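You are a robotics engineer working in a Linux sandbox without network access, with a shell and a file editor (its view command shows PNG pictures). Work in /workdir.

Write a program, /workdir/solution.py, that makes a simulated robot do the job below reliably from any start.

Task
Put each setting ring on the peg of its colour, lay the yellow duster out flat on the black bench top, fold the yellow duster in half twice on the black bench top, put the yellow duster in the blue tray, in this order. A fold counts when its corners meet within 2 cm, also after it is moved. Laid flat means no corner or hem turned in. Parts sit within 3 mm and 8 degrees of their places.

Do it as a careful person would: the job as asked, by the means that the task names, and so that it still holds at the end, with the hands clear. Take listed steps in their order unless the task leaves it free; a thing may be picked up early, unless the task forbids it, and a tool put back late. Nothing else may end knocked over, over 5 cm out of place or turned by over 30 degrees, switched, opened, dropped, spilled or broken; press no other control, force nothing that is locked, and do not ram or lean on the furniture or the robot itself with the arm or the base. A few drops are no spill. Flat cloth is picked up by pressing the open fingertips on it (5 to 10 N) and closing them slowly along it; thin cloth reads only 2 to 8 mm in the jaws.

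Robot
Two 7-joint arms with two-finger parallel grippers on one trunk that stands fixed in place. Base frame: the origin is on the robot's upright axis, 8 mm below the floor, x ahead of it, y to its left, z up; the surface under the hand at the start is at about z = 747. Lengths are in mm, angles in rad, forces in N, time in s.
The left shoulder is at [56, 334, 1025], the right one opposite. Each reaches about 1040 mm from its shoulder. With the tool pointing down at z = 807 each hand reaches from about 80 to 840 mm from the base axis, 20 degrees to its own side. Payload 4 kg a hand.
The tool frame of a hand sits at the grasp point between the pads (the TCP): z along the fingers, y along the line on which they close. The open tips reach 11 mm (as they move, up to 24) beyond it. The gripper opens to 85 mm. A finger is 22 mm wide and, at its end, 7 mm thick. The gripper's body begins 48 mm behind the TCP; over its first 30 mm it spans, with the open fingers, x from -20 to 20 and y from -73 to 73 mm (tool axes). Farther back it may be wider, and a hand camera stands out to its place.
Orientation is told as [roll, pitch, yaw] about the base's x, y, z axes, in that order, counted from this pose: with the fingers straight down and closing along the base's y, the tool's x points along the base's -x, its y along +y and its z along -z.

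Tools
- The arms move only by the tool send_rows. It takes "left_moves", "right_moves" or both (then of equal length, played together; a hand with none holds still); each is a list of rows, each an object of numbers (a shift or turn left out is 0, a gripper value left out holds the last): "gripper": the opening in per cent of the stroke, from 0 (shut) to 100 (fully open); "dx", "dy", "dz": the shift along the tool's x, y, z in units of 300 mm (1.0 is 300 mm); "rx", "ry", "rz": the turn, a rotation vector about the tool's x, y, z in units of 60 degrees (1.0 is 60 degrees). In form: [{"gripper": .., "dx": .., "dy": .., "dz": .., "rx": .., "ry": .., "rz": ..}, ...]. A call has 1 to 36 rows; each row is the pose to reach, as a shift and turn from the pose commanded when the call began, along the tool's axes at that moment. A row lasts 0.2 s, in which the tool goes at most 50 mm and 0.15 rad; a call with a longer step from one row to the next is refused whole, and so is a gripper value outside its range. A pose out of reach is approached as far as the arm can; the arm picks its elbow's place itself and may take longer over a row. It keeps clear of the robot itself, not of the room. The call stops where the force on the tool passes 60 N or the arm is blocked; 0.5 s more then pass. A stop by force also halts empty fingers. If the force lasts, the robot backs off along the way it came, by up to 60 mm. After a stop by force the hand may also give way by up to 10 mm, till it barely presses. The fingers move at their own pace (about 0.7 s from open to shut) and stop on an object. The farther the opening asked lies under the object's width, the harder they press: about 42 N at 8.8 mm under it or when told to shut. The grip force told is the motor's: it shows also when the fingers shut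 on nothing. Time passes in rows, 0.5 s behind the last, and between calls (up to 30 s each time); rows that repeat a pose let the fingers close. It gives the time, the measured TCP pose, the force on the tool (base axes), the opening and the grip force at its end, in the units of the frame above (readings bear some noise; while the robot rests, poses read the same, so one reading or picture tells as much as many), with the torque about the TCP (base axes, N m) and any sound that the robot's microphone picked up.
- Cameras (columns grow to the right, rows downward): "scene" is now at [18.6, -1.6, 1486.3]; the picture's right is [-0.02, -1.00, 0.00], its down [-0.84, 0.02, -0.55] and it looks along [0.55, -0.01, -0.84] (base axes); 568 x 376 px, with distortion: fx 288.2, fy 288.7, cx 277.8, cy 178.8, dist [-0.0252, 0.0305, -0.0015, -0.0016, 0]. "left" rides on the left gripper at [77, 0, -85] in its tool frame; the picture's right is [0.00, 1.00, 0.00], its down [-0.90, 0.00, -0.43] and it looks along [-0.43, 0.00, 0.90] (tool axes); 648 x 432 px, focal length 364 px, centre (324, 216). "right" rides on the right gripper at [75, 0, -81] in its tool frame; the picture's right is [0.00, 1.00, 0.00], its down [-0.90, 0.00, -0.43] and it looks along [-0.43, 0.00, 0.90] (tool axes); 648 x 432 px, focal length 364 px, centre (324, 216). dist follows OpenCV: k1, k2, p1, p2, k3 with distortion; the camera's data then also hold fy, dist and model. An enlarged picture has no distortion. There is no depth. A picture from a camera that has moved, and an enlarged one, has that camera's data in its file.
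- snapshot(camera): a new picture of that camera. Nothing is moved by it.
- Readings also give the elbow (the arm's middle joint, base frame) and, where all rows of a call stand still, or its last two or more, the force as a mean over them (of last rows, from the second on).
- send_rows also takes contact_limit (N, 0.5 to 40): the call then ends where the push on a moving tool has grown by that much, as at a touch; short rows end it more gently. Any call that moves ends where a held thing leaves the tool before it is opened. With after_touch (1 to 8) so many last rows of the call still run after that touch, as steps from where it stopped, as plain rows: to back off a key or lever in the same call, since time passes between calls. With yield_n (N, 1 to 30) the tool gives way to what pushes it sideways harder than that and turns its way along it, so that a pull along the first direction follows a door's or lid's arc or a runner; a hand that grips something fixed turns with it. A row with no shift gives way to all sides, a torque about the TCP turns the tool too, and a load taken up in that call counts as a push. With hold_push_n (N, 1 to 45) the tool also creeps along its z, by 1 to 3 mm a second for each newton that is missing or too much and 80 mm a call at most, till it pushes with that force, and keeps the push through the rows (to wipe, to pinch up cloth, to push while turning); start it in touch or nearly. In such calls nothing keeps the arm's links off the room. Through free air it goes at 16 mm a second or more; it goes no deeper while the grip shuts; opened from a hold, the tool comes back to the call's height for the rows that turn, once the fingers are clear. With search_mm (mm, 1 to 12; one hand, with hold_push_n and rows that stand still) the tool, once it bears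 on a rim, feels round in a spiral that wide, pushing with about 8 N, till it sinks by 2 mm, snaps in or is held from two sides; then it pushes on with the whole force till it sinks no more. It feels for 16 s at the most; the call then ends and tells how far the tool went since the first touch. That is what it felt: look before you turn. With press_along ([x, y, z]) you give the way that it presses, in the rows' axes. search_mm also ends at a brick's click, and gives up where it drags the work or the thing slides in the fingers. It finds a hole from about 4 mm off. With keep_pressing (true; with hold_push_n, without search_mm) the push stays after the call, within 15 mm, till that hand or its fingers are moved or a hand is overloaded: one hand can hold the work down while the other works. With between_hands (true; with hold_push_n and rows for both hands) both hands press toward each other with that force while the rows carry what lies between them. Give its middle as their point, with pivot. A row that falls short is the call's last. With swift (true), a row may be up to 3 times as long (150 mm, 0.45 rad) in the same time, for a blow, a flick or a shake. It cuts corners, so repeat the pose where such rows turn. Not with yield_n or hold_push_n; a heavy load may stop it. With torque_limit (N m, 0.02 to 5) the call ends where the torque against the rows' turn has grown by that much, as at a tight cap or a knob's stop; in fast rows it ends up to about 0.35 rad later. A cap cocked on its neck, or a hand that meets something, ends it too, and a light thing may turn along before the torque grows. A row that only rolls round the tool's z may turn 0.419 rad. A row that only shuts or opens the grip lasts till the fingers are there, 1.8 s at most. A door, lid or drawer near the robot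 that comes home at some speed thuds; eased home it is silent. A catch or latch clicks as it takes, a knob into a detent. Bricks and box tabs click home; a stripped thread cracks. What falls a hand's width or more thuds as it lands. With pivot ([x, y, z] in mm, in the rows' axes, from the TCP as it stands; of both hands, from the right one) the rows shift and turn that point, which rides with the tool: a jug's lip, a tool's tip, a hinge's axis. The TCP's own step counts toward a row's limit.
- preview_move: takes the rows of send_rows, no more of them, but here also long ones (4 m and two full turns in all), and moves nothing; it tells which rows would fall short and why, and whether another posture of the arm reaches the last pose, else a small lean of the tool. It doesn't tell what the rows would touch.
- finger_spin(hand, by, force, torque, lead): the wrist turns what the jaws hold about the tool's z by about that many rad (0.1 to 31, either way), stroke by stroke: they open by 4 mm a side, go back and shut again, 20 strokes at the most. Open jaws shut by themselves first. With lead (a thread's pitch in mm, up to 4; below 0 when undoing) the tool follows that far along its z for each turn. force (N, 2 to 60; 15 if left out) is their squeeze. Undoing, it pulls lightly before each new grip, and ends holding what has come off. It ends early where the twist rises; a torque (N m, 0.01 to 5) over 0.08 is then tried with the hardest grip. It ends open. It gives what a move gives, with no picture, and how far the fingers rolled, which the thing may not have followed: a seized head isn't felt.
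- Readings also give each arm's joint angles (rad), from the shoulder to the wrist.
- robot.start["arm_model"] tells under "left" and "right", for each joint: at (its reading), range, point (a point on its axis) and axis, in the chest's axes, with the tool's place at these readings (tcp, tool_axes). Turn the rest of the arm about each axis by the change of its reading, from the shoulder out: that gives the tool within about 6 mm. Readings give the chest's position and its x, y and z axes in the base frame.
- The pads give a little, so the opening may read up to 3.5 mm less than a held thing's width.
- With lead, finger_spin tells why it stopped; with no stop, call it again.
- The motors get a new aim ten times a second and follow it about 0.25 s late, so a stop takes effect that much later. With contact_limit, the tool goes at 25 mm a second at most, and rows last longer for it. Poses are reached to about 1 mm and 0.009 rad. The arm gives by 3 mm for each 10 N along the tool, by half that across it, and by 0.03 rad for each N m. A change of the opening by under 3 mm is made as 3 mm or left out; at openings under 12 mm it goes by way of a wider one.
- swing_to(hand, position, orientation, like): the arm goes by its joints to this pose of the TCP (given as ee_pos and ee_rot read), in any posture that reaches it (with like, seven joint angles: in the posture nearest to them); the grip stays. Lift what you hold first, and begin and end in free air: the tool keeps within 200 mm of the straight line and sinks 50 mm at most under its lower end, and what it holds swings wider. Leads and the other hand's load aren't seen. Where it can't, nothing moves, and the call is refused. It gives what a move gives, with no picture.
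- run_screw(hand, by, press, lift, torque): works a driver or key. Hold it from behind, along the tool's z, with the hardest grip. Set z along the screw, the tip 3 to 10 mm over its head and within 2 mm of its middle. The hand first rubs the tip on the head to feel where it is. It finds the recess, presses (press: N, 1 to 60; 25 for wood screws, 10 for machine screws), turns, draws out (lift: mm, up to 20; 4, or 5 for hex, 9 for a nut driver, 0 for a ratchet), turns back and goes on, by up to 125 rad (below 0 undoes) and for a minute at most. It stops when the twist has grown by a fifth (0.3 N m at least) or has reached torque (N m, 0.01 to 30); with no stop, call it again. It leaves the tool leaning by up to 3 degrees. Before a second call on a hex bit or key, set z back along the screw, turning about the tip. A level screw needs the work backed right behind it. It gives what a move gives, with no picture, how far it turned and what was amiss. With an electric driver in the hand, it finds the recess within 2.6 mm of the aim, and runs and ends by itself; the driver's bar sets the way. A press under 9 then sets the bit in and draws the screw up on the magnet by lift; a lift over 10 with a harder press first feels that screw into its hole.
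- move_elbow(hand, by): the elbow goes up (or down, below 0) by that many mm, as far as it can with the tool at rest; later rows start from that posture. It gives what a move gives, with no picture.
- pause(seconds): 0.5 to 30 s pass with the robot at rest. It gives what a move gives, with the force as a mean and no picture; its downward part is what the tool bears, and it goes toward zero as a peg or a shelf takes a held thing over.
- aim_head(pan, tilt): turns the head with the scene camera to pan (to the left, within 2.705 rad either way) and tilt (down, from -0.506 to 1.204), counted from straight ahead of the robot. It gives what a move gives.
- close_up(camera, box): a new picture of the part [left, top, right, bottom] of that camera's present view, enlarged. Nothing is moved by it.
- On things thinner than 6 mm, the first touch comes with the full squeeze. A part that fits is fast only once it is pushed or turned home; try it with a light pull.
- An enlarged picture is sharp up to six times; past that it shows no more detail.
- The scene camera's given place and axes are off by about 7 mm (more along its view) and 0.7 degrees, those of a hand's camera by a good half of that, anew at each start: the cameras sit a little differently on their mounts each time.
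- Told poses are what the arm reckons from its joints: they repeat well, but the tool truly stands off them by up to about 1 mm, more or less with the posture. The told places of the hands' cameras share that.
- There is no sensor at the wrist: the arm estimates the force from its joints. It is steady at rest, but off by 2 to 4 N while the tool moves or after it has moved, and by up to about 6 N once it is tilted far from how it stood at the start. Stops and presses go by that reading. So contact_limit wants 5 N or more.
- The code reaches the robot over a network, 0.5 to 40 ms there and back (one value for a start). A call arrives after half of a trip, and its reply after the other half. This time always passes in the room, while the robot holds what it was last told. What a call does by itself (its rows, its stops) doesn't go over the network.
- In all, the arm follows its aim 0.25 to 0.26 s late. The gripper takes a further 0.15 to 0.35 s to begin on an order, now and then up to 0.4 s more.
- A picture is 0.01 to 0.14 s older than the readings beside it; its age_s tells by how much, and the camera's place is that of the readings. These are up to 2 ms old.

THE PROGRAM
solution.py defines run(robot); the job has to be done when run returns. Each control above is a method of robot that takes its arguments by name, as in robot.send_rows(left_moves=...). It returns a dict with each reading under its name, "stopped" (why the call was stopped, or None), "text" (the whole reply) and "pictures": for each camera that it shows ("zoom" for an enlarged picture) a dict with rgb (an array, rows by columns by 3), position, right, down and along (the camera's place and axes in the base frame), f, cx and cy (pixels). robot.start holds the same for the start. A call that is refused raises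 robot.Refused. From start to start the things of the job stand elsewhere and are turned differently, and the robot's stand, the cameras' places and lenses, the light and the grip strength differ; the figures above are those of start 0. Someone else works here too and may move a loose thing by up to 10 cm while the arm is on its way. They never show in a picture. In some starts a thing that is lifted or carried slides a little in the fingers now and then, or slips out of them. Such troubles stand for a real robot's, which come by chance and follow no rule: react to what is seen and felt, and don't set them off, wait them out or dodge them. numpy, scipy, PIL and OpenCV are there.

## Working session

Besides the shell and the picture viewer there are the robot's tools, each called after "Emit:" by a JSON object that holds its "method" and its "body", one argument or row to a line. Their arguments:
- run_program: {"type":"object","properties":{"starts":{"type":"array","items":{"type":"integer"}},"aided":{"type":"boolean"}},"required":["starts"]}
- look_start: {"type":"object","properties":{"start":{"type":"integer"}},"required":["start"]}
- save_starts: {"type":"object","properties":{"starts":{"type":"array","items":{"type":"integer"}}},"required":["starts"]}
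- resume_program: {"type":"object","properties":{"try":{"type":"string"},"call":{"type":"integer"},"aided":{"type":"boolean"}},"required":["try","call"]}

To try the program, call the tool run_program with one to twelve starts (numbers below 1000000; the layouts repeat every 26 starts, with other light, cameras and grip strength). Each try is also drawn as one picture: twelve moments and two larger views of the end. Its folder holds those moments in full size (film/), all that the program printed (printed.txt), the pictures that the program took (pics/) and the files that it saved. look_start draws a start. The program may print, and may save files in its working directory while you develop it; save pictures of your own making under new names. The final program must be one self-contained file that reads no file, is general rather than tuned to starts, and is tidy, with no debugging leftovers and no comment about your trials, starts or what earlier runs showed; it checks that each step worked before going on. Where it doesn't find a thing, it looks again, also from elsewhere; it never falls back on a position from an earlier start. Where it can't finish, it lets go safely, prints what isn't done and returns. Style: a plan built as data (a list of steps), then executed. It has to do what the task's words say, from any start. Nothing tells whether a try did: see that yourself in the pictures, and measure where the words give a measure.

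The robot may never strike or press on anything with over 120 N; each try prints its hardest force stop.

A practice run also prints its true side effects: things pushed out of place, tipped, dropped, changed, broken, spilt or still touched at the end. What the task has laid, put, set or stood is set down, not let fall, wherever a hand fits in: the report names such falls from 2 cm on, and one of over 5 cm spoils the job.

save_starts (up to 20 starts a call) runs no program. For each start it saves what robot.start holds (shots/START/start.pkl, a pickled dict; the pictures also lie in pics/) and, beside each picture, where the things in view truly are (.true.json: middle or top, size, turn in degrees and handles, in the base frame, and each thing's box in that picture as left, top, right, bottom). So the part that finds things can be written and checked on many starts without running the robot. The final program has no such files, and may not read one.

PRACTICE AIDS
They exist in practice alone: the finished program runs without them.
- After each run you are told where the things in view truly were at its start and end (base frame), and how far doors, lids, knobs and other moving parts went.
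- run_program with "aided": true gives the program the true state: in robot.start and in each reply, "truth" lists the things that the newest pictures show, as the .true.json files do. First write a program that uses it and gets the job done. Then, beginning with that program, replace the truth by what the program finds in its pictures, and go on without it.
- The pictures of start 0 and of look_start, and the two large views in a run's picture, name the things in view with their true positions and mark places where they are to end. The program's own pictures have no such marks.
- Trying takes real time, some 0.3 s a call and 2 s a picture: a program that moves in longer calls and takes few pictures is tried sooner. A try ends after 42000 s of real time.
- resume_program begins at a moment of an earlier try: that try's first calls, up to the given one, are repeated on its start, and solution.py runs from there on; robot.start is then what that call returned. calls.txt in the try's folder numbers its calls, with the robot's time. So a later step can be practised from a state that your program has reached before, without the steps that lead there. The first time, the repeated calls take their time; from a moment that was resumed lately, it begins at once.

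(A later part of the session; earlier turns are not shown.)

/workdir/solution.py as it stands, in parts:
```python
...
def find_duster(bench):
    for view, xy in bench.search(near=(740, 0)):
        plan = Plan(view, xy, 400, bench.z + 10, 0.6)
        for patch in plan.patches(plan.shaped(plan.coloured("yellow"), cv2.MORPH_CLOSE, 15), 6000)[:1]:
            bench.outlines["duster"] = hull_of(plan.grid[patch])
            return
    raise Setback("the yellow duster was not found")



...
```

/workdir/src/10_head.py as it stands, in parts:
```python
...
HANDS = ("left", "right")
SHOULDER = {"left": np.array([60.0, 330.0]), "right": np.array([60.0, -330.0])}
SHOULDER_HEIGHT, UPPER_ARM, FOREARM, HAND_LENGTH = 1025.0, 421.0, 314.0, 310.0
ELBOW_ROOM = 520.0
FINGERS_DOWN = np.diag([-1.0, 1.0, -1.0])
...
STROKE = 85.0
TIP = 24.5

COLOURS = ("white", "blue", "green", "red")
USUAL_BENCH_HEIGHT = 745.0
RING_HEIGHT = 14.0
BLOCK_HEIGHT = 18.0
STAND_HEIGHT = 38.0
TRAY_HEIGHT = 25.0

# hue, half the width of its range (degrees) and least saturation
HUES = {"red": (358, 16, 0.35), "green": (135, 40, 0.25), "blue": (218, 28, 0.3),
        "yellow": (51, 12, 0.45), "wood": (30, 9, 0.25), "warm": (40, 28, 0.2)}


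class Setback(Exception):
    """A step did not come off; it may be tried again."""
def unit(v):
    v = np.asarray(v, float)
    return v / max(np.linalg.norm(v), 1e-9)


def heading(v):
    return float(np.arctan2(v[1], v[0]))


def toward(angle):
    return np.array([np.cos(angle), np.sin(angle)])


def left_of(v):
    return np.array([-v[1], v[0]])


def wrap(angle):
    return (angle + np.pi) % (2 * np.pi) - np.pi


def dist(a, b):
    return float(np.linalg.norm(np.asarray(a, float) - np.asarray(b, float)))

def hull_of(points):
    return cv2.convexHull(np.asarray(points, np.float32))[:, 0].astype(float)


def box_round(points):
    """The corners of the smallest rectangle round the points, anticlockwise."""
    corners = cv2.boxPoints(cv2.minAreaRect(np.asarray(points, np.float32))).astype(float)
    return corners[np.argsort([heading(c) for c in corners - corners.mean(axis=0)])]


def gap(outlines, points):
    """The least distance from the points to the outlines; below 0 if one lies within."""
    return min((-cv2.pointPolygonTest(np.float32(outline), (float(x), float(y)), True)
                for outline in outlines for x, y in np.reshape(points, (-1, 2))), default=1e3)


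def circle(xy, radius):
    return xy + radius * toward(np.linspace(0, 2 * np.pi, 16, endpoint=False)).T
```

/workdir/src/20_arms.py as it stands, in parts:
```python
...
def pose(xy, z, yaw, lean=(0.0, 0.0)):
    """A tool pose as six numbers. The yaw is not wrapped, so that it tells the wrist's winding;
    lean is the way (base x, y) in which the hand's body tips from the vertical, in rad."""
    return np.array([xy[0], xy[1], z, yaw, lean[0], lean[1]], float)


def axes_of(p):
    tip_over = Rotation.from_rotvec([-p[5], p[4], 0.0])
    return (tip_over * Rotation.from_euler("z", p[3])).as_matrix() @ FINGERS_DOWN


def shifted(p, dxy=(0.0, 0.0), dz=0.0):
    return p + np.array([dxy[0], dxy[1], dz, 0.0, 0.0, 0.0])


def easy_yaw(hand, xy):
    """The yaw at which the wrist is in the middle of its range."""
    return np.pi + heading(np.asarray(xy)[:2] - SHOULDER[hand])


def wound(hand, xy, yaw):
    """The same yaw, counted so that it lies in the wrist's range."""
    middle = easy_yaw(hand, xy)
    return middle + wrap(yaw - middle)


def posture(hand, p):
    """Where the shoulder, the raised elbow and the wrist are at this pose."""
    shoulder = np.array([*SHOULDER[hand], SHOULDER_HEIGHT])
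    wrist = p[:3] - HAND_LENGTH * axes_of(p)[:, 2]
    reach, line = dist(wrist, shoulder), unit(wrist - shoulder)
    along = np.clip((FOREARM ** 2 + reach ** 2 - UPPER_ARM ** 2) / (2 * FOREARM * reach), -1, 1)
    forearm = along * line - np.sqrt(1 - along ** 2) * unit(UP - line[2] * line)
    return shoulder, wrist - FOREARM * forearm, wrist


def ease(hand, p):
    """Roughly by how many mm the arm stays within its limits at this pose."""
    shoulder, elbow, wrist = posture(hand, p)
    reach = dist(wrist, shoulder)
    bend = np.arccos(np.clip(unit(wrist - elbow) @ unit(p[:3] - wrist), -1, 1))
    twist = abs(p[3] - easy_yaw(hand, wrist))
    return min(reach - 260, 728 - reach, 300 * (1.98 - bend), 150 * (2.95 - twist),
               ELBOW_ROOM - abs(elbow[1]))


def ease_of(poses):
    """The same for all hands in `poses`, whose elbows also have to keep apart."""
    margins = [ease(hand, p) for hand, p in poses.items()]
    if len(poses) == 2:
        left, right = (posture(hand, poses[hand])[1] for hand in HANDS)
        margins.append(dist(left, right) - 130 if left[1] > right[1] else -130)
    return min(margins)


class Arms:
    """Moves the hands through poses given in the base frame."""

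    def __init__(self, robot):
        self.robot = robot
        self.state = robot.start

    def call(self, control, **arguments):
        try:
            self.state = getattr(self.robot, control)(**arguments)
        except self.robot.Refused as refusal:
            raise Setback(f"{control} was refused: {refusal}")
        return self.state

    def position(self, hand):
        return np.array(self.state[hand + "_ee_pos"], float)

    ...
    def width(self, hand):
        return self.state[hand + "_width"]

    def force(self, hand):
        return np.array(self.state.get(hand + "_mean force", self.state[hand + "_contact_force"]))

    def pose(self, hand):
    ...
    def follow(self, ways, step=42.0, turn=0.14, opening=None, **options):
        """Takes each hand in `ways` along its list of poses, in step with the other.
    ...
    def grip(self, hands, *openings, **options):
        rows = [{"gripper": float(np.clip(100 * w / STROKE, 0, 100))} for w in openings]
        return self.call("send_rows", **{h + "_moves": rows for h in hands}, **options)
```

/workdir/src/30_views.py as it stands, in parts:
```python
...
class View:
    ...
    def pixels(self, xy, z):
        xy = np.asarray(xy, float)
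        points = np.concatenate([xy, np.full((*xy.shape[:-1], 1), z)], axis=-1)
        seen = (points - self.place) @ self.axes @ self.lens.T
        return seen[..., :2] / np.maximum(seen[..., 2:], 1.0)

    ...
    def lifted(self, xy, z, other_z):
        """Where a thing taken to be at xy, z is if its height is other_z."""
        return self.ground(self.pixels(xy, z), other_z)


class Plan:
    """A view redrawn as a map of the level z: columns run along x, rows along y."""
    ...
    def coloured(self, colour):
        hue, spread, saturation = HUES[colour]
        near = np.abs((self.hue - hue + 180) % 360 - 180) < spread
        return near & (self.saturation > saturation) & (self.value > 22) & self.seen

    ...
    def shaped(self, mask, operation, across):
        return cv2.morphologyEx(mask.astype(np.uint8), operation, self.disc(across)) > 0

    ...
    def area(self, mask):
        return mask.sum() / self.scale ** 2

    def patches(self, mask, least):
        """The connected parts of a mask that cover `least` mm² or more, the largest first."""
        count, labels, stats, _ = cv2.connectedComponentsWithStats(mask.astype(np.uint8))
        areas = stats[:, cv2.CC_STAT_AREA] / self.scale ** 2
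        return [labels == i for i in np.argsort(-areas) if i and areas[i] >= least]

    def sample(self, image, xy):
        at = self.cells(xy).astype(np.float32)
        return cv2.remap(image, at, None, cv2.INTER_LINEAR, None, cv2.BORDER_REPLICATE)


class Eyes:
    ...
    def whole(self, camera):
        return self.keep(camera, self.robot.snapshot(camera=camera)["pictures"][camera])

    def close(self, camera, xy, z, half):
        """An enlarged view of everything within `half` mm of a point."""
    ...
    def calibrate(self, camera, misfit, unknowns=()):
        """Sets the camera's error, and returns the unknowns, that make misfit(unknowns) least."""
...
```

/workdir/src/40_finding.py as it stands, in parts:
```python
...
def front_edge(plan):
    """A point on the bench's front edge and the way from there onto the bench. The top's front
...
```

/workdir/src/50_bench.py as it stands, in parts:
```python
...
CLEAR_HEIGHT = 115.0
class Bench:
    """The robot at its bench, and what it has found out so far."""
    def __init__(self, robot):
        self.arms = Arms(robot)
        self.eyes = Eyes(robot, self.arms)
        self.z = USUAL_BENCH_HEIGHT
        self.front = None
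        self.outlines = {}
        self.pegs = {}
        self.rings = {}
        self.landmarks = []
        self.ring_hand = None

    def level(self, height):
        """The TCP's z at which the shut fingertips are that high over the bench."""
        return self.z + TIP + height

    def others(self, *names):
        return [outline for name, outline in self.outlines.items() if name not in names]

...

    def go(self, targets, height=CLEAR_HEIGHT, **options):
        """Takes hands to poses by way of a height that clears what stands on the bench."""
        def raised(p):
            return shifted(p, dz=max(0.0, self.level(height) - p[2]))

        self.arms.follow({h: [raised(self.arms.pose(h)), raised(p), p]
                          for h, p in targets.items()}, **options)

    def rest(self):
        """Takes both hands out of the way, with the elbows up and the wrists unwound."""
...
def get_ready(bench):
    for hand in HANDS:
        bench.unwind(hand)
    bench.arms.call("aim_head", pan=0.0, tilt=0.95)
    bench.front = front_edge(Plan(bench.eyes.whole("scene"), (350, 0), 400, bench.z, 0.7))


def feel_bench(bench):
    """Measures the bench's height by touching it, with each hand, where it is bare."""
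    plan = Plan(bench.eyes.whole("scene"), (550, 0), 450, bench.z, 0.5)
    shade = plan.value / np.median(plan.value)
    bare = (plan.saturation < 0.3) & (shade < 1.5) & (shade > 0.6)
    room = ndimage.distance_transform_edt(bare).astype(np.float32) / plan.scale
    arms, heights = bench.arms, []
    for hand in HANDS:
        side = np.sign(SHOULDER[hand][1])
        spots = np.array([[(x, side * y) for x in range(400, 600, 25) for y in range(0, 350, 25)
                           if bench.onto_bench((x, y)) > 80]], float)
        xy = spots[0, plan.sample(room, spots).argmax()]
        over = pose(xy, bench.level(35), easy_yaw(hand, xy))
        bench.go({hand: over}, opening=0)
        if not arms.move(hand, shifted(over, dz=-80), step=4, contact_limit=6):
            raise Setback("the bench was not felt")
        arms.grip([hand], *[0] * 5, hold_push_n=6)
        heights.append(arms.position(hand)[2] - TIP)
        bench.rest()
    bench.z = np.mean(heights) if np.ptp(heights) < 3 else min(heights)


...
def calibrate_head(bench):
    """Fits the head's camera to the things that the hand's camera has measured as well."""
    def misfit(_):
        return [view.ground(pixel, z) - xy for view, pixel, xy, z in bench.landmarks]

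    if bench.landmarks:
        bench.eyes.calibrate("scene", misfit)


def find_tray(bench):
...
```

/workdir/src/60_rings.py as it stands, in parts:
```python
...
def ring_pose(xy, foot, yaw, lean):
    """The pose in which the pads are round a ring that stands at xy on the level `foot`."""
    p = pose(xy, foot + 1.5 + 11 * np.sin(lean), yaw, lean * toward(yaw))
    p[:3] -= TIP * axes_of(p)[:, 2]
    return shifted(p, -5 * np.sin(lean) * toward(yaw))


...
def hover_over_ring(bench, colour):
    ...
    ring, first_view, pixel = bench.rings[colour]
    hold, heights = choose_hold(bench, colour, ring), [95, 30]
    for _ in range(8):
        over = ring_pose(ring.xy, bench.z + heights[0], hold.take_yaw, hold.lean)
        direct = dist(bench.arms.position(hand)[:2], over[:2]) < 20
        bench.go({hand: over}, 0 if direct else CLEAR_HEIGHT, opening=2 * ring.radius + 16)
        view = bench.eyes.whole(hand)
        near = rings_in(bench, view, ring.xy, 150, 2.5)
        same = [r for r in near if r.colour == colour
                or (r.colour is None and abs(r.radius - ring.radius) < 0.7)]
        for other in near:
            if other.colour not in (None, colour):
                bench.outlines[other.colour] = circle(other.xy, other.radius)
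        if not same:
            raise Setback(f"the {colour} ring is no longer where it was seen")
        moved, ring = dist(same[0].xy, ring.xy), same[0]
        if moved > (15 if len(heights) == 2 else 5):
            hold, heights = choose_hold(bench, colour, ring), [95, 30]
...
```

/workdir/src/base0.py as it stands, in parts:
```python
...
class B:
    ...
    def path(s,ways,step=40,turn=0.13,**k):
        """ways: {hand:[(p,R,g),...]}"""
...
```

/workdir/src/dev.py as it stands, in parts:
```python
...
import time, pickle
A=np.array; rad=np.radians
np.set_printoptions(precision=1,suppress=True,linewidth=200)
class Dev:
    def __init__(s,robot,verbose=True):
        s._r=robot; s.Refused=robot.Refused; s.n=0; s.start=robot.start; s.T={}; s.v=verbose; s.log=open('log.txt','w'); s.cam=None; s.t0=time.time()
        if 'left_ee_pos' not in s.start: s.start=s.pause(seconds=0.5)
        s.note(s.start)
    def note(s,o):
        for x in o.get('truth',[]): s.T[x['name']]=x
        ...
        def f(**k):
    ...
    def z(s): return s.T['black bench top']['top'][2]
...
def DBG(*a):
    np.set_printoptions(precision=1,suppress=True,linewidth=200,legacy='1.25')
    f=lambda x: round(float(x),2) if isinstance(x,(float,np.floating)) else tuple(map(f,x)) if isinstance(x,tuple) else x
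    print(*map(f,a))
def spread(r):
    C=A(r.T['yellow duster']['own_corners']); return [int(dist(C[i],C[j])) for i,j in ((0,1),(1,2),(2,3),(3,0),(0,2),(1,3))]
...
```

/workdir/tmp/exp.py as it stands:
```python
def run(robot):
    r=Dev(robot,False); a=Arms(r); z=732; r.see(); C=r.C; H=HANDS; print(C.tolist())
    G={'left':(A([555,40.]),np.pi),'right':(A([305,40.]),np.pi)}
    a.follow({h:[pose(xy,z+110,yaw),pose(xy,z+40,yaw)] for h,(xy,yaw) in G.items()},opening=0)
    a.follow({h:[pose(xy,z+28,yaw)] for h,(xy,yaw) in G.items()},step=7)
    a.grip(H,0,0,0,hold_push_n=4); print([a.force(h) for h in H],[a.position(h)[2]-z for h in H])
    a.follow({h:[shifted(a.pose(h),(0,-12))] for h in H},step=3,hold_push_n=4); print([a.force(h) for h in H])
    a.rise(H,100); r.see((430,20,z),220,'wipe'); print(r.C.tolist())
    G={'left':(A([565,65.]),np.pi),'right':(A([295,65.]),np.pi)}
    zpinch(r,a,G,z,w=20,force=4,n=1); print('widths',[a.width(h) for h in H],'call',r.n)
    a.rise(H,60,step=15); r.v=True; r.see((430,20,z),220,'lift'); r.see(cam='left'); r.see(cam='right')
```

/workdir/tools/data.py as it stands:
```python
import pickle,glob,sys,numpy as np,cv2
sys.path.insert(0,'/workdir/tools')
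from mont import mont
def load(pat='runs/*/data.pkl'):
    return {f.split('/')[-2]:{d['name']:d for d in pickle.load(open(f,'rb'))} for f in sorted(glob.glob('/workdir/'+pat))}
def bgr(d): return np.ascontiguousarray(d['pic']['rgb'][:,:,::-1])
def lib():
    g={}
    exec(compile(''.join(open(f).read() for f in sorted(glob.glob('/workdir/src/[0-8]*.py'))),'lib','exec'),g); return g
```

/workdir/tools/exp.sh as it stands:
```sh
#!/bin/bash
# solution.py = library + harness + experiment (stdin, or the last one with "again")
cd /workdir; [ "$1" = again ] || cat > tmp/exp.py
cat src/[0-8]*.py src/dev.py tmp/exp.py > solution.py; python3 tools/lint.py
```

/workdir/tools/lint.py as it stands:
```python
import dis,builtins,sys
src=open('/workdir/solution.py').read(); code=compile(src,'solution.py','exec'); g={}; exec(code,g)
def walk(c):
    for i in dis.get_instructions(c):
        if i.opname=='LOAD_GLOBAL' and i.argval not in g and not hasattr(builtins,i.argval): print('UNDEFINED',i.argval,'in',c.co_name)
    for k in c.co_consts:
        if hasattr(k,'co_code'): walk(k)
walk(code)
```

View /workdir/tmp/a.png

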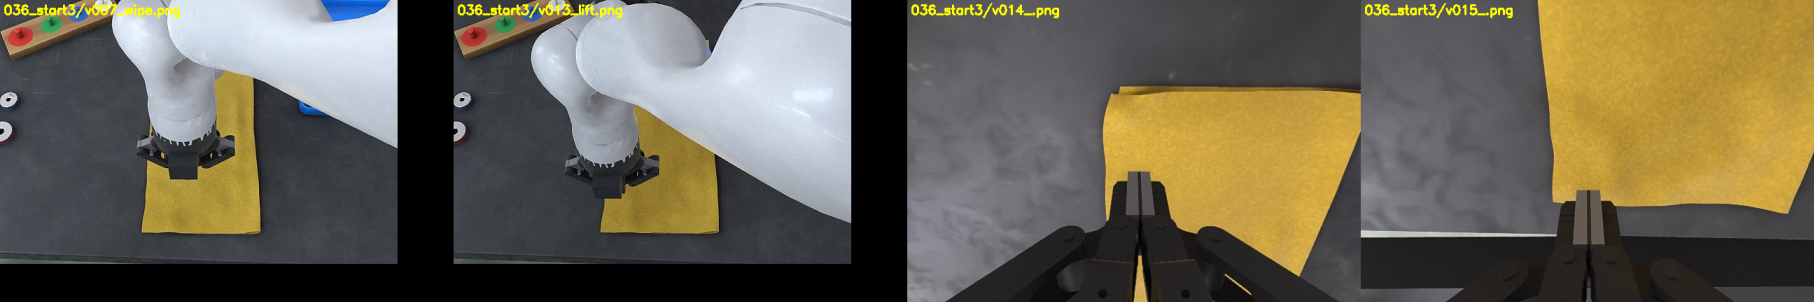

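```bash
cd /workdir && cat > src/70_cloth.py <<'E'


# ---------------------------------------------------------------------------------------------
# Seeing the duster
# ---------------------------------------------------------------------------------------------

class Shape:
    """The duster's outline as one picture shows it."""

    def __init__(self, plan, mask):
        self.plan, self.mask, self.area = plan, mask, plan.area(mask)
        cells = max(cv2.findContours(mask.astype(np.uint8), cv2.RETR_EXTERNAL,
                                     cv2.CHAIN_APPROX_NONE)[0], key=len)[:, 0]
        self.outline = plan.grid[cells[:, 1], cells[:, 0]]
        self.hull, self.box = hull_of(self.outline), box_round(self.outline)
        self.middle = self.box.mean(axis=0)
        self.corners = largest_quadrangle(self.hull)

    def outermost(self, way, among=slice(None)):
        points = self.outline[among]
        return points[(points @ way).argmax()]

    def around(self, xy, radius):
        """The share of the way round a point that is cloth, and the way to that cloth."""
        ways = toward(np.linspace(0, 2 * np.pi, 120, endpoint=False)).T
        cloth = self.plan.sample(self.mask.astype(np.float32), (xy + radius * ways)[None])[0]
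        return cloth.mean(), unit(cloth @ ways)

    def bluntness(self, xy):
        """By how many degrees the outline at a point differs from a square corner."""
        return np.mean([abs(360 * self.around(xy, radius)[0] - 90) for radius in (12, 25, 50)])

    def waviness(self, a, b):
        """How far the outline strays from the straight line between two of its points."""
        return max(abs(gap([self.outline], xy)) for xy in np.linspace(a, b, 20))

    def facing(self, way):
        """The corners anticlockwise, beginning with the two whose side faces that way."""
        turns = [np.roll(self.corners, -i, axis=0) for i in range(4)]
        return max(turns, key=lambda c: unit(c[1] - c[0]) @ left_of(toward(way)))

    def is_rectangle(self, length, width, slack):
        sides = np.linalg.norm(self.corners - np.roll(self.corners, 1, axis=0), axis=1)
        misfit = min(np.abs(sides - wanted * 2).max() for wanted in ([length, width], [width, length]))
        blunt = max(min(dist(c, b) for c in self.corners) for b in self.box)
        wavy = max(map(self.waviness, self.corners, np.roll(self.corners, 1, axis=0)))
        DBG('  rect', sides, 'misfit', misfit, 'blunt', blunt, 'wavy', wavy, 'area', self.area / length / width)
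        return misfit < slack and blunt < 1.3 * slack and wavy < 0.8 * slack


def largest_quadrangle(hull):
    points = cv2.approxPolyDP(np.float32(hull), 0.7, True)[:, 0].astype(float)
    points = np.repeat(points, 1 if len(points) > 3 else 4, axis=0)
    quads = points[np.array(list(itertools.combinations(range(len(points)), 4)))]
    one, other = quads[:, 2] - quads[:, 0], quads[:, 3] - quads[:, 1]
    return quads[(one[:, 0] * other[:, 1] - one[:, 1] * other[:, 0]).argmax()]


def cloth_in(bench, plan):
    """What is yellow, with the duller shades that border on it."""
    dull = plan.coloured("warm")
    if "stand" in bench.outlines:
        foot = bench.outlines["stand"]
        top = [plan.view.lifted(xy, bench.z + BLOCK_HEIGHT, plan.z) for xy in foot]
        dull &= ~plan.shaped(plan.inside(hull_of([*foot, *top])), cv2.MORPH_DILATE, 16)
    yellow = plan.shaped(plan.coloured("yellow"), cv2.MORPH_OPEN, 4)
    grown = ndimage.binary_dilation(yellow, iterations=int(12 * plan.scale), mask=dull | yellow)
    return ndimage.binary_fill_holes(plan.shaped(grown, cv2.MORPH_CLOSE, 4))


def find_duster(bench):
    """Looks at the whole duster with the hands out of the way."""
    bench.rest()
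    for pan, tilt in (HEAD_AIM, (0.0, 0.7), (0.6, 0.95), (-0.6, 0.95)):
        bench.aim(pan, tilt)
        plan = Plan(bench.eyes.whole("scene"), (620, 0), 620, bench.z + 2, 0.4)
        for patch in plan.patches(cloth_in(bench, plan), 6000)[:1]:
            middle, half = cv2.minEnclosingCircle(np.float32(plan.grid[patch]))
            view = bench.eyes.close("scene", np.array(middle), plan.z, half + 15)
            plan = Plan(view, middle, half + 70, plan.z)
            for mask in plan.patches(cloth_in(bench, plan), 6000)[:1]:
                shape = Shape(plan, mask)
                bench.outlines["duster"] = shape.hull
                SHOW(shape)
                return shape
    raise Setback("the yellow duster was not found")


def shift_seen(bench, shape, hand, near, radius):
    """How far from where the head saw it a hand's camera finds the outline about a point."""
    plan = Plan(bench.eyes.whole(hand), near, radius + 40, shape.plan.z)
    clear = plan.seen & (plan.view.pixels(plan.grid, plan.z)[..., 1] < 0.56 * len(plan.view.rgb))
    cloth = cloth_in(bench, plan)
    outside = ndimage.distance_transform_edt(~cloth) - ndimage.distance_transform_edt(cloth | ~clear)
    outside = cv2.GaussianBlur(outside.astype(np.float32), (0, 0), 1.5)
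    clear = plan.shaped(clear, cv2.MORPH_ERODE, 20).astype(np.float32)
    points = shape.outline[np.linalg.norm(shape.outline - near, axis=1) < radius][::3]
    points = points[plan.sample(clear, points[None])[0] > 0.9] if len(points) else points
    if len(points) < 5:
        return np.zeros(2)
    shifts = np.array(list(itertools.product(np.arange(-8, 8.1, 0.5), repeat=2)))
    misfit = np.minimum(np.abs(plan.sample(outside, points + shifts[:, None])), 30).mean(axis=1)
    best = (misfit + 0.04 * np.linalg.norm(shifts, axis=1)).argmin()
    DBG('  shift', hand, shifts[best], misfit[best], len(points))
    if misfit[best] > 9:
        raise Setback("the duster is no longer where it was seen")
    return shifts[best]


# ---------------------------------------------------------------------------------------------
# Handling the duster
# ---------------------------------------------------------------------------------------------

Station = namedtuple("Station", "xy height way lean")


def choose_grips(bench, spots, leeway, hands=HANDS):
    """Shares out the spots (a place and the heading of the ridge to raise there) among the hands,
    and returns the pose in which each hand pinches. The headings may give by `leeway`."""
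    def choices(hand, xy, ridge):
        found = []
        for flip, give, lean in itertools.product((0, np.pi), {*np.linspace(-leeway, leeway, 7)},
                                                  np.linspace(-0.6, 0.6, 9)):
            yaw = wound(hand, xy, ridge + flip + give)
            p = tip_pose(xy, bench.z + 11 * abs(np.sin(lean)), yaw, lean * toward(yaw))
            reach = min(ease(hand, p), ease(hand, shifted(p, dz=CLEAR_HEIGHT)))
            found.append((comfort(reach) - 30 * abs(give) - 60 * abs(lean)
                          - 3 * abs(yaw - easy_yaw(hand, xy)), p))
        return sorted(found, key=lambda choice: -choice[0])[:25]

    best, grips = -np.inf, None
    for order in itertools.permutations(hands, len(spots)):
        for picks in itertools.product(*(choices(h, *spot) for h, spot in zip(order, spots))):
            merit, poses = sum(m for m, _ in picks), {h: p for h, (_, p) in zip(order, picks)}
            if merit > best and merit + comfort(apart(poses) + 20) > best:
                best, grips = merit + comfort(apart(poses) + 20), poses
    if min(apart(grips), *(ease(h, p) for h, p in grips.items())) < 0:
        raise Setback("the hands do not reach those parts of the duster")
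    return grips


def hover(bench, shape, grips, span, height, radius):
    """Brings the hands over their grips and checks that the duster is still there."""
    bench.go({h: shifted(p, dz=height) for h, p in grips.items()}, opening=span)
    hand = bench.ring_hand if bench.ring_hand in grips else next(iter(grips))
    shift = shift_seen(bench, shape, hand, tip_of(grips[hand])[:2], radius)
    return {h: shifted(p, shift * (hand == bench.ring_hand)) for h, p in grips.items()}


def pinch(bench, grips, span, slack=0.0):
    """Presses the open fingertips on the cloth and closes them along it. Two hands first slide
    toward each other by `slack`, so that the cloth between them is not pulled tight."""
    arms, hands = bench.arms, list(grips)
    arms.follow({h: [shifted(p, dz=32)] for h, p in grips.items()}, opening=span)
    arms.follow({h: [shifted(p, dz=2)] for h, p in grips.items()}, step=5, contact_limit=9)
    if any(arms.position(h)[2] > p[2] + 14 for h, p in grips.items()):
        raise Setback("the fingers met something above the cloth")
    arms.grip(hands, span, span, span, hold_push_n=PRESS)
    if slack:
        middle = np.mean([p[:2] for p in grips.values()], axis=0)
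        arms.follow({h: [shifted(arms.pose(h), slack * unit(middle - p[:2]))] for h, p in grips.items()},
                    step=5, hold_push_n=PRESS)
    arms.grip(hands, *np.arange(span, 12, -9), 0, 0, 0, hold_push_n=PRESS)
    DBG('  pinch', [arms.width(h) for h in hands])
    if min(map(arms.width, hands)) < EMPTY:
        raise Setback("the fingers did not catch the cloth")


class Carry:
    """Hands that hold the duster and lead it, as one, along the heading `way`."""

    def __init__(self, bench, grips, way):
        self.bench, self.arms, self.way = bench, bench.arms, way
        tips = {h: tip_of(p)[:2] for h, p in grips.items()}
        self.start = np.mean(list(tips.values()), axis=0)
        self.aside = {h: (xy - self.start) @ left_of(toward(way)) for h, xy in tips.items()}
        self.yaws = {h: p[3] - way for h, p in grips.items()}

    @property
    def span(self):
        return np.ptp(list(self.aside.values()))

    def widen(self, span):
        self.aside = {h: np.sign(aside) * span / 2 for h, aside in self.aside.items()}

    def poses(self, at):
        """The hands' poses at a station, and how well they suit the arms."""
        found = {h: within_reach(h, at.xy + aside * left_of(toward(at.way)), self.bench.z + at.height,
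                                 at.way + self.yaws[h], at.lean * toward(at.way))
                 for h, aside in self.aside.items()}
        poses = {h: p for h, (_, p) in found.items()}
        return poses, sum(merit for merit, _ in found.values()) + comfort(apart(poses) + 20)

    def through(self, *stations, step=30):
        poses = [self.poses(at)[0] for at in stations]
        self.arms.follow({h: [p[h] for p in poses] for h in self.aside}, step=step)
        if min(map(self.arms.width, self.aside)) < EMPTY:
            raise Setback("the duster slipped out of the fingers")

    def let_go(self, at):
        self.arms.grip(list(self.aside), 34)
        self.bench.set_down = None
        clear = [self.poses(at._replace(xy=at.xy + 25 * toward(at.way), height=height))[0]
                 for height in (55, CLEAR_HEIGHT)]
        self.arms.follow({h: [p[h] for p in clear] for h in self.aside})


def runway(end, way, length, lean):
    """The stations by which cloth that hangs `length` long is laid: its hem brushes the bench
    first, so that it trails, and the rest follows."""
    return [Station(end - back * toward(way), height, way, lean) for back, height in
            ((length + 70, length + 10), (0.8 * length, 0.77 * length), (20, 25), (0, 14))]


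def choose_runway(carry, length, width, lean, place, ways):
    """Where to lay the hanging cloth: clear of other things, within reach, and as near to
    `place` and to one of the headings `ways` as that allows."""
    room = carry.bench.room()
    middles = np.array(list(itertools.product(range(300, 720, 15), range(-330, 400, 15))), float)
    under = np.array(list(itertools.product(np.linspace(-0.5, 0.5, 9) * length,
                                            np.linspace(-0.5, 0.5, 9) * width)))
    options = []
    for way in carry.way + np.linspace(-1.8, 1.8, 37):
        axes = np.array([toward(way), left_of(toward(way))])
        free = room(middles[:, None] + under @ axes).min(axis=1)
        behind = room(middles[:, None] + (under[:9] - [70, 0]) @ axes, edges=False).min(axis=1)
        merit = (2 * comfort(free - 10) + comfort(behind + 25) - 0.06 * np.linalg.norm(middles - place, axis=1)
                 - 25 * min(abs(wrap(way - w)) for w in ways))
        options += [(merit[i], way, middles[i]) for i in np.argsort(-merit)[:150:3]]
    best, stations = -np.inf, None
    for merit, way, middle in sorted(options, key=lambda option: -option[0])[:500]:
        if merit > best:
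            trial = runway(middle + (length / 2 - 25) * toward(way), way, length, lean)
            merit += carry.poses(trial[0])[1] / 2 + carry.poses(trial[-1])[1]
            if merit > best:
                best, stations = merit, trial
    DBG('  runway', stations[-1].xy, np.degrees(stations[-1].way), best)
    return stations


def take_up(bench, shape, spots, way, span, leeway=0.0, slack=0.0, sight=(CLEAR_HEIGHT, 60), hands=HANDS):
    grips = hover(bench, shape, choose_grips(bench, spots, leeway, hands), span, *sight)
    DBG('  grips', *[(h, tip_of(p)[:2], np.degrees(p[3:])) for h, p in grips.items()])
    pinch(bench, grips, span, slack)
    return Carry(bench, {h: bench.arms.pose(h) for h in grips}, way)
E
cat > src/75_flat.py <<'E'


# ---------------------------------------------------------------------------------------------
# Laying the duster flat
# ---------------------------------------------------------------------------------------------

def is_flat(shape):
    side = np.sqrt(shape.area)
    return side > 260 and shape.is_rectangle(side, side, 14)


def hem_to_hold(shape):
    """The ends, anticlockwise, of the side that is most like a hem between two corners."""
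    def doubt(side):
        a, b = side
        return (shape.bluntness(a) + shape.bluntness(b) + 1.5 * shape.waviness(a, b)
                - 0.4 * min(dist(a, b), 1.15 * np.sqrt(shape.area) + 60))

    sides = list(zip(shape.corners, np.roll(shape.corners, -1, axis=0)))
    DBG('  sides', *[(a, int(shape.bluntness(a)), int(dist(a, b)), int(shape.waviness(a, b)), int(doubt((a, b)))) for a, b in sides])
    return min(sides, key=doubt)


def front_of_heap(shape):
    """The ends, anticlockwise, of the bunched edge that a heap turns to the robot."""
    right = shape.outermost(unit([-1, -0.6]))
    spacing = np.linalg.norm(shape.outline - right, axis=1)
    return shape.outermost(unit([-1, 0.8]), (spacing > 0.5 * min(spacing.max(), 240)) & (spacing < 180)), right


def sag(bench, carry):
    """How far the cloth dips between the hands, across the head's line of sight."""
    a, b = (tip_of(bench.arms.pose(h)) for h in carry.aside)
    view = bench.eyes.close("scene", (a + b)[:2] / 2, a[2] - 40, 230)
    hue, saturation, _ = cv2.split(cv2.cvtColor(cv2.blur(view.rgb, (3, 3)), cv2.COLOR_RGB2HSV))
    cloth = np.float32((np.abs(hue - 46) < 12) & (saturation > 0.35))
    between, depths = np.linspace(a, b, 21)[4:-4, :2], np.arange(0.0, 160.0, 2.0)
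    at = np.float32([view.pixels(between, a[2] - depth) for depth in depths])
    dips = depths[(cv2.remap(cloth, at, None, cv2.INTER_NEAREST) > 0).argmax(axis=0)]
    SHOW(view)
    return np.sort(dips)[-2] * np.linalg.norm(unit((a + b) / 2 - view.place)[:2])


def stretch(bench, carry, at):
    """Parts the hands till the cloth between them is nearly straight."""
    for _ in range(7):
        carry.through(at, at)
        dip = sag(bench, carry)
        DBG('  sag', carry.span, dip, bench.arms.force('left')[1], bench.arms.force('right')[1])
        if dip < 20:
            return
        carry.widen(min(np.hypot(carry.span, 2.2 * dip), carry.span + 70))


def spread_out(bench, shape):
    """Hangs the duster up by the ends of one side and lays it down again behind them."""
    a, b = hem_to_hold(shape) if bench.duster_side else front_of_heap(shape)
    inward = [shape.around(end, 40)[1] for end in (a, b)]
    spots = [(end + 27 * way, heading(way)) for end, way in zip((a, b), inward)]
    carry = take_up(bench, shape, spots, heading(left_of(a - b)), 40, leeway=0.6,
                    slack=12 * (dist(a, b) > 240))
    level = np.pi * np.round(carry.way / np.pi)
    carry.through(Station(carry.start, 60, carry.way, 0), step=20)
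    carry.through(Station((carry.start + HANGING_PLACE) / 2, 280, (carry.way + level) / 2, 0))
    stretch(bench, carry, Station(HANGING_PLACE, 390, level, 0))
    bench.duster_side = side = max(carry.span + 60, 300)
    stations = choose_runway(carry, side, side, 0.0, WORK_PLACE, (0, np.pi))
    carry.through(*stations)
    DBG('  widths', [bench.arms.width(h) for h in HANDS])
    carry.let_go(stations[-1])


def lay_flat(bench):
    for _ in range(5):
        shape = find_duster(bench)
        if is_flat(shape):
            bench.duster_side = np.sqrt(shape.area)
            return
        spread_out(bench, shape)
    raise Setback("the duster does not lie flat yet")
E
cat > src/78_fold.py <<'E'


# ---------------------------------------------------------------------------------------------
# Folding the duster and putting it away
# ---------------------------------------------------------------------------------------------

def fold(bench, shape, way, inset, span, lean, place, ways):
    """Folds the cloth in half: lifts it by its middle line and lays it down behind that line,
    which then faces the heading `way`."""
    corners = shape.facing(way)
    left, right = (corners[1] + corners[2]) / 2, (corners[3] + corners[0]) / 2
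    across = unit(left - right)
    ahead, length = -left_of(across), dist(corners[:2].mean(axis=0), corners[2:].mean(axis=0)) / 2
    spots = [(xy - 2.5 * ahead, heading(across)) for xy in (left - inset * across, right + inset * across)]
    carry = take_up(bench, shape, spots, heading(ahead), span, sight=(150, length + 50))
    stations = choose_runway(carry, length, dist(left, right), lean, place, ways)
    carry.through(Station(carry.start, 60, carry.way, 0), Station(carry.start, length + 10, carry.way, 0),
                  *stations)
    carry.let_go(stations[-1])
    bench.crease = stations[-1].way


def fold_once(bench):
    side, shape = bench.duster_side, find_duster(bench)
    if is_flat(shape):
        fold(bench, shape, -np.pi / 2, 50, 40, 0.17, WORK_PLACE, [-np.pi / 2])
        shape = find_duster(bench)
    if not shape.is_rectangle(side, side / 2, 15):
        raise Setback("the first fold is not even")


def fold_again(bench):
    side, shape = bench.duster_side, find_duster(bench)
    if shape.is_rectangle(side, side / 2, 15):
        fold(bench, shape, bench.crease + np.pi / 2, side / 4 - 59, 63, 0.5, WORK_PLACE, [0])
        shape = find_duster(bench)
    if not shape.is_rectangle(side / 2, side / 2, 18):
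        raise Setback("the second fold is not even")


def way_into_tray(carry, side):
    """The stations by which the folded duster is drawn over the rim into the tray's middle."""
    tray, options = carry.bench.outlines["tray"], []
    middle, t = tray.mean(axis=0), np.linspace(0, 1, 9)[1:, None]
    for edge in tray - np.roll(tray, 1, axis=0):
        way = carry.way + wrap(heading(edge) - carry.way)
        gate = middle - (np.linalg.norm(edge) / 2 + 20) * toward(way)
        pull = dist(carry.start, gate) / 3
        curve = ((1 - t) ** 3 * carry.start + 3 * (1 - t) ** 2 * t * (carry.start + pull * toward(carry.way))
                 + 3 * (1 - t) * t ** 2 * (gate - pull * toward(way)) + t ** 3 * gate)
        end = middle + (side / 2 - 32) * toward(way)
        stations = [Station(xy, min(50, 22 + 110 * share), carry.way + share * (way - carry.way), 0)
                    for xy, share in zip(curve, t[:, 0])]
        stations += [Station(end - back * toward(way), height, way, 0) for back, height in ((60, 50), (0, 28), (0, 15))]
        straight = heading(gate - carry.start)
        turning = abs(wrap(straight - carry.way)) + abs(wrap(way - straight))
        options.append((min(carry.poses(at)[1] for at in stations) - 40 * turning, stations))
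    return max(options, key=lambda option: option[0])[1]


def put_in_tray(bench):
    side, shape = bench.duster_side / 2, find_duster(bench)
    right, left = shape.facing(bench.crease)[:2]
    ahead = left_of(unit(right - left))
    hand = min(HANDS, key=lambda h: dist(SHOULDER[h], bench.outlines["tray"].mean(axis=0)))
    carry = take_up(bench, shape, [((left + right) / 2 - 26 * ahead, heading(left - right))],
                    heading(ahead), 54, sight=(CLEAR_HEIGHT, 120), hands=[hand])
    stations = way_into_tray(carry, side)
    carry.through(*stations)
    carry.let_go(stations[-1]._replace(xy=stations[-1].xy - 20 * toward(stations[-1].way)))
    bench.crease = stations[-1].way
    shape = find_duster(bench)
    shape.is_rectangle(side, side, 18)
E
python3 - <<'E'
s=open('/workdir/src/20_arms.py').read()
s=s.replace('''def shifted(p,''','''def fingers_of(p):
    """The way in which the fingers point."""
    lean = np.hypot(p[4], p[5])
    return -np.array([*(p[4:] * np.sinc(lean / np.pi)), np.cos(lean)])


def tip_of(p):
    return p[:3] + TIP * fingers_of(p)


def tip_pose(xy, z, yaw, lean=(0.0, 0.0)):
    """The pose that has the shut fingertips at xy, z."""
    p = pose(xy, z, yaw, lean)
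    p[:3] -= TIP * fingers_of(p)
    return p


def shifted(p,''')
s=s.replace("HAND_LENGTH * axes_of(p)[:, 2]","HAND_LENGTH * fingers_of(p)").replace("reach - 260","reach - 230")
old=s[s.index("def ease_of(poses):"):s.index("class Arms:")]
s=s.replace(old,'''def apart(poses):
    """Roughly how many mm of room two arms leave each other at these poses."""
    if len(poses) < 2:
        return np.inf

    def balls(hand):
        p = poses[hand]
        _, elbow, wrist = posture(hand, p)
        on_hand = p[:3] + HAND_BALLS[:, :3] @ axes_of(p).T
        return np.array([*on_hand, *np.linspace(wrist, elbow, 5)]), np.r_[HAND_BALLS[:, 3], 52, 55, 58, 62, 66]

    (left, sizes), (right, _) = balls("left"), balls("right")
    return (np.linalg.norm(left[:, None] - right, axis=2) - sizes[:, None] - sizes).min()


def comfort(margin):
    """A score for a margin in mm: 0 where it is ample, falling steeply as it runs out."""
    return np.minimum(margin - 30, 0) + 5 * np.minimum(margin - 10, 0)


def within_reach(hand, xy, z, yaw, lean):
    """A pose with the fingertips at xy, z, turned and leant as little otherwise than asked as the
    arm needs. Returns its score and the pose."""
    easy, choices = easy_yaw(hand, xy), []
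    turned = np.clip(yaw, easy - 2.7, easy + 2.7)
    for extra in (0, 0.15, -0.15, 0.3, -0.3, 0.45, 0.6, 0.75):
        p = tip_pose(xy, z, turned, lean + extra * unit(SHOULDER[hand] - xy))
        score = comfort(ease(hand, p))
        choices.append((score - 40 * abs(extra) - 60 * abs(turned - yaw), p))
        if score == 0:
            break
    return max(choices, key=lambda choice: choice[0])


''')
open('/workdir/src/20_arms.py','w').write(s)
s=open('/workdir/src/10_head.py').read()
s=s.replace("ELBOW_ROOM = 520.0","ELBOW_ROOM = 510.0")
s=s.replace("TIP = 24.5\n",'''TIP = 24.5
HEAD_AIM = (0.0, 0.95)

# the hand and its camera as balls: x, y, z in the tool's axes and the radius
HAND_BALLS = np.array([[0, 50, -60, 24], [0, -50, -60, 24], [0, 0, -130, 46], [0, 0, -220, 52],
                       [80, 35, -100, 28], [80, -35, -100, 28]], float)
''')
s=s.replace("TRAY_HEIGHT = 25.0\n",'''TRAY_HEIGHT = 25.0

PRESS = 7.5
EMPTY = 0.4
WORK_PLACE = np.array([450.0, 60.0])
HANGING_PLACE = np.array([520.0, 0.0])
''')
s=s.replace("    return float(np.linalg.norm(np.asarray(a, float) - np.asarray(b, float)))\n\ndef","    return float(np.linalg.norm(np.asarray(a, float) - np.asarray(b, float)))\n\n\ndef")
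open('/workdir/src/10_head.py','w').write(s)
s=open('/workdir/src/50_bench.py').read()
s=s.replace('''        self.ring_hand = None
''','''        self.ring_hand = None
        self.head = None
        self.duster_side = None
        self.crease = None
        self.set_down = None
''')
s=s.replace('''    def go(self, targets''','''    def room(self):
        """A function that tells how far points are from the stand, the tray and the bench's edges."""
        free = np.ones((300, 300), np.uint8)
        for outline in self.others("duster"):
            cv2.fillPoly(free, [np.int32(np.round(outline / 5 + [0, 150]))], 0)
        far = 5 * np.float32(ndimage.distance_transform_edt(free) - ndimage.distance_transform_edt(1 - free))

        def room_at(points, edges=True):
            room = cv2.remap(far, np.float32(points / 5 + [0, 150]), None, cv2.INTER_LINEAR, None, cv2.BORDER_REPLICATE)
            inside = np.minimum((points - self.front[0]) @ self.front[1], 480 - np.abs(points[..., 1]))
            return np.minimum(room, inside) if edges else room

        return room_at

    def aim(self, pan, tilt):
        if self.head != (pan, tilt):
            self.arms.call("aim_head", pan=pan, tilt=tilt)
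            self.head = pan, tilt

    def go(self, targets''')
s=s.replace('''    bench.arms.call("aim_head", pan=0.0, tilt=0.95)
''','''    bench.aim(*HEAD_AIM)
''')
s=s.replace('''        bench.eyes.calibrate("scene", misfit)
''','''        bench.eyes.calibrate("scene", misfit)
    bench.front = front_edge(Plan(bench.overview, (350, 0), 400, bench.z, 0.7))
''')
s=s.replace('''    bench.front = front_edge(Plan(bench.eyes.whole("scene"), (350, 0), 400, bench.z, 0.7))
''','''    bench.overview = bench.eyes.whole("scene")
    calibrate_head(bench)
''').replace('''Plan(bench.eyes.whole("scene"), (550, 0), 450''','''Plan(bench.eyes.whole("scene"), (550, 0), 450''').replace("        self.front = None\n","        self.overview = None\n        self.front = None\n")
open('/workdir/src/50_bench.py','w').write(s)
s=open('/workdir/src/60_rings.py').read()
s=s.replace('''    p = pose(xy, foot + 1.5 + 11 * np.sin(lean), yaw, lean * toward(yaw))
    p[:3] -= TIP * axes_of(p)[:, 2]
    return shifted(p, -5 * np.sin(lean) * toward(yaw))''','''    return tip_pose(xy - 5 * np.sin(lean) * toward(yaw), foot + 1.5 + 11 * np.sin(lean), yaw,
                    lean * toward(yaw))''')
s=s.replace('''        same = [r for r in near if r.colour == colour
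                or (r.colour is None and abs(r.radius - ring.radius) < 0.7)]''','''        same = [r for r in near if abs(r.radius - ring.radius) < 1
                and (r.colour == colour or dist(r.xy, ring.xy) < 15)]''')
open('/workdir/src/60_rings.py','w').write(s)
s=open('/workdir/src/dev.py').read()
s=s.replace("        s.note(s.start)\n","        s.note(s.start); globals()['DEV']=s; s.shapes=[]\n")
s=s.replace('''    print(*map(f,a))''','''    t=' '.join(str(f(x)) for x in a).replace('array(','').replace('])',']')
    print(f'#{DEV.n}',t,file=DEV.log,flush=True)''')
s+='''
def SHOW(x):
    r=DEV
    if isinstance(x,View): cv2.imwrite(f'w{r.n:03d}.png',np.uint8(np.clip(x.rgb,0,255))[:,:,::-1]); return
    v=x.plan.view; im=np.uint8(np.clip(v.rgb,0,255))[:,:,::-1].copy(); z=x.plan.z
    for u in v.pixels(x.outline[::4],z): cv2.circle(im,tuple(np.round(u).astype(int)),0,(255,0,255),1)
    for u in v.pixels(x.corners,z): cv2.circle(im,tuple(np.round(u).astype(int)),6,(0,255,0),1)
    d=r.T.get('yellow duster')
    if d:
        for i,c in enumerate(d['own_corners']):
            u=v.pixels(c[:2],c[2]).astype(int); cv2.circle(im,tuple(u),2,(0,0,255),-1); cv2.putText(im,str(i),tuple(u+6),0,0.5,(255,255,255),1)
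        cv2.putText(im,f"{d['lies_open']} {spread(r)}",(5,im.shape[0]-8),0,0.6,(255,255,255),1); DBG('TRUE',d['lies_open'],spread(r),A(d['own_corners']).astype(int).tolist())
    cv2.imwrite(f'v{r.n:03d}.png',im)
    r.shapes.append(dict(n=r.n,rgb=np.uint8(np.clip(v.rgb,0,255)),place=v.place,axes=v.axes,lens=v.lens,z=z,outline=x.outline,truth=d)); pickle.dump(r.shapes,open('shapes.pkl','wb'))
'''
open('/workdir/src/dev.py','w').write(s)
E
grep -h "Ring(\|Hold" runs/029_start*/printed.txt | cut -c1-200
tools/exp.sh <<'E'
def run(robot):
    r=Dev(robot,False); b=Bench(r)
    steps=[(get_ready,),(feel_bench,),(find_stand,),(find_duster,),(find_rings,*COLOURS)]+[(put_ring,c) for c in COLOURS]+[(calibrate_head,),(find_tray,),(lay_flat,),(fold_once,),(fold_again,),(put_in_tray,)]
    for f,*a in steps:
        for k in range(2):
            DBG('STEP',f.__name__,*a)
            try: f(b,*a); break
            except Setback as e:
                print('SETBACK',r.n,f.__name__,e); DBG('SETBACK',e)
                if f is not put_ring: return
    print(spread(r),f'{time.time()-r.t0:.0f}s')
E
```

```text
UNDEFINED DEV in DBG
UNDEFINED DEV in DBG
UNDEFINED DEV in SHOW
```

```bash
cd /workdir && sed -i 's/^A=np.array; rad=np.radians/A=np.array; rad=np.radians; DEV=None/' src/dev.py && sed -i 's|(side / 2 - 32)|(side / 2 - 37)|' src/78_fold.py && tools/exp.sh again && python3 - <<'E'
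import sys,time; sys.path.insert(0,'tools')
from data import *
g=lib(); g['DBG']=print; globals().update({k:v for k,v in g.items() if not k.startswith('__')})
np.set_printoptions(precision=1,suppress=True,linewidth=200)
b=Bench.__new__(Bench); b.z=732; b.front=(np.array([225.,0]),np.array([1.,0]))
b.outlines={'tray':np.array([[451,-409],[701,-409],[701,-159],[451,-159.]]),'stand':hull_of([[570,370],[620,400],[730,195],[680,165]])}
def t(spots,way,leeway,L,W,lean,ways):
    t0=time.time(); G=choose_grips(b,[(np.array(x,float),np.radians(y)) for x,y in spots],leeway); print({h:(tip_of(p)[:2],np.degrees(p[3:]),int(ease(h,p))) for h,p in G.items()},apart(G),time.time()-t0)
    b.arms=None; c=Carry(b,G,way)
    if leeway: c.widen(290)
    st=choose_runway(c,L,W,lean,WORK_PLACE,ways)
    for s in (st[0],st[-1]): P,m=c.poses(s); print('   ',s.xy,m,{h:(np.degrees(p[3:]),int(ease(h,p))) for h,p in P.items()},apart(P))
    print(time.time()-t0)
t([((720,-110),-30),((660,-195),30)],np.pi*0.85,0.6,350,350,0,(0,np.pi))
t([((580,190),225),((580,-120),135)],0,0.6,350,350,0,(0,np.pi))
t([((270,190),-45),((270,-120),45)],np.pi,0.6,350,350,0,(0,np.pi))
t([((555,40),0),((305,40),0)],-np.pi/2,0,175,350,0.17,[-np.pi/2])
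t([((440,100),90),((440,-18),90)],0,0,175,175,0.5,[0])
E
```

```text
{'left': (array([ 720., -110.]), array([150. , -14.9,   8.6]), 32), 'right': (array([ 660., -195.]), array([52.9,  0. ,  0. ]), 76)} 10.437832648191865 0.07272100448608398
  runway [285.1  70.7] 181.64788975654116 -123.5974778630288
    [704.9  82.8] -30.0 {'left': (array([178.6, -17. ,   2.7]), 55), 'right': (array([ 81.6, -23.8,  -9.8]), 60)} 206.23238117679253
    [285.1  70.7] -5.137404018499268 {'left': (array([178.6,  -0. ,   0. ]), 24), 'right': (array([81.6, -0. , -0. ]), 58)} 180.07947435188947
0.2993600368499756
{'left': (array([580., 190.]), array([225.,  -0.,  -0.]), 187), 'right': (array([ 580., -120.]), array([135.,  -0.,   0.]), 165)} 191.28932188134524 0.05791139602661133
  runway [585.  45.] 0.0 -21.272792206135787
    [165.  45.] 0.0 {'left': (array([225.,   0.,   0.]), 68), 'right': (array([135.,   0.,   0.]), 124)} 171.28932188134524
    [585.  45.] 0.0 {'left': (array([225.,   0.,   0.]), 181), 'right': (array([135.,   0.,   0.]), 152)} 171.28932188134524
0.2878134250640869
{'left': (array([270., 190.]), array([135.,  -0.,   0.]), 25), 'right': (array([ 270., -120.]), array([225.,  -0.,  -0.]), 69)} 91.36544032709406 0.05959367752075195
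  runway [ 469.3 -103.7] 277.40282517223994 -74.11807300154248
    [415.2 312.7] -30.0 {'left': (array([232.4,   0. ,   0. ]), 130), 'right': (array([322.4, -25.9, -34.3]), 51)} 52.02907011393981
    [ 469.3 -103.7] 0.0 {'left': (array([232.4,   0. ,   0. ]), 149), 'right': (array([322.4,   0. ,  -0. ]), 120)} 64.48766065095856
0.2764418125152588
{'right': (array([555.,  40.]), array([180.,  -0.,   0.]), 108), 'left': (array([305.,  40.]), array([180.,  -0.,   0.]), 151)} 72.89774655998085 0.010459184646606445
  runway [450.   -2.5] -90.0 -6.0
    [450.  242.5] -12.0 {'right': (array([180. , -11.5, -22.5]), 65), 'left': (array([180. ,   0. ,  -9.7]), 144)} 67.89756938158837
    [450.   -2.5] 0.0 {'right': (array([180. ,   0. ,  -9.7]), 143), 'left': (array([180. ,   0. ,  -9.7]), 243)} 71.01924446672265
0.2502284049987793
{'left': (array([440., 100.]), array([270.,  -0.,  -0.]), 125), 'right': (array([440., -18.]), array([90.,  0.,  0.]), 103)} 14.0 0.012082099914550781
  runway [512.5  60. ] 0.0 0.0
    [267.5  60. ] 0.0 {'left': (array([270. ,  28.6,   0. ]), 128), 'right': (array([90. , 28.6,  0. ]), 96)} 14.0
    [512.5  60. ] 0.0 {'left': (array([270. ,  28.6,   0. ]), 79), 'right': (array([90. , 28.6,  0. ]), 31)} 14.0
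0.2364952564239502
```

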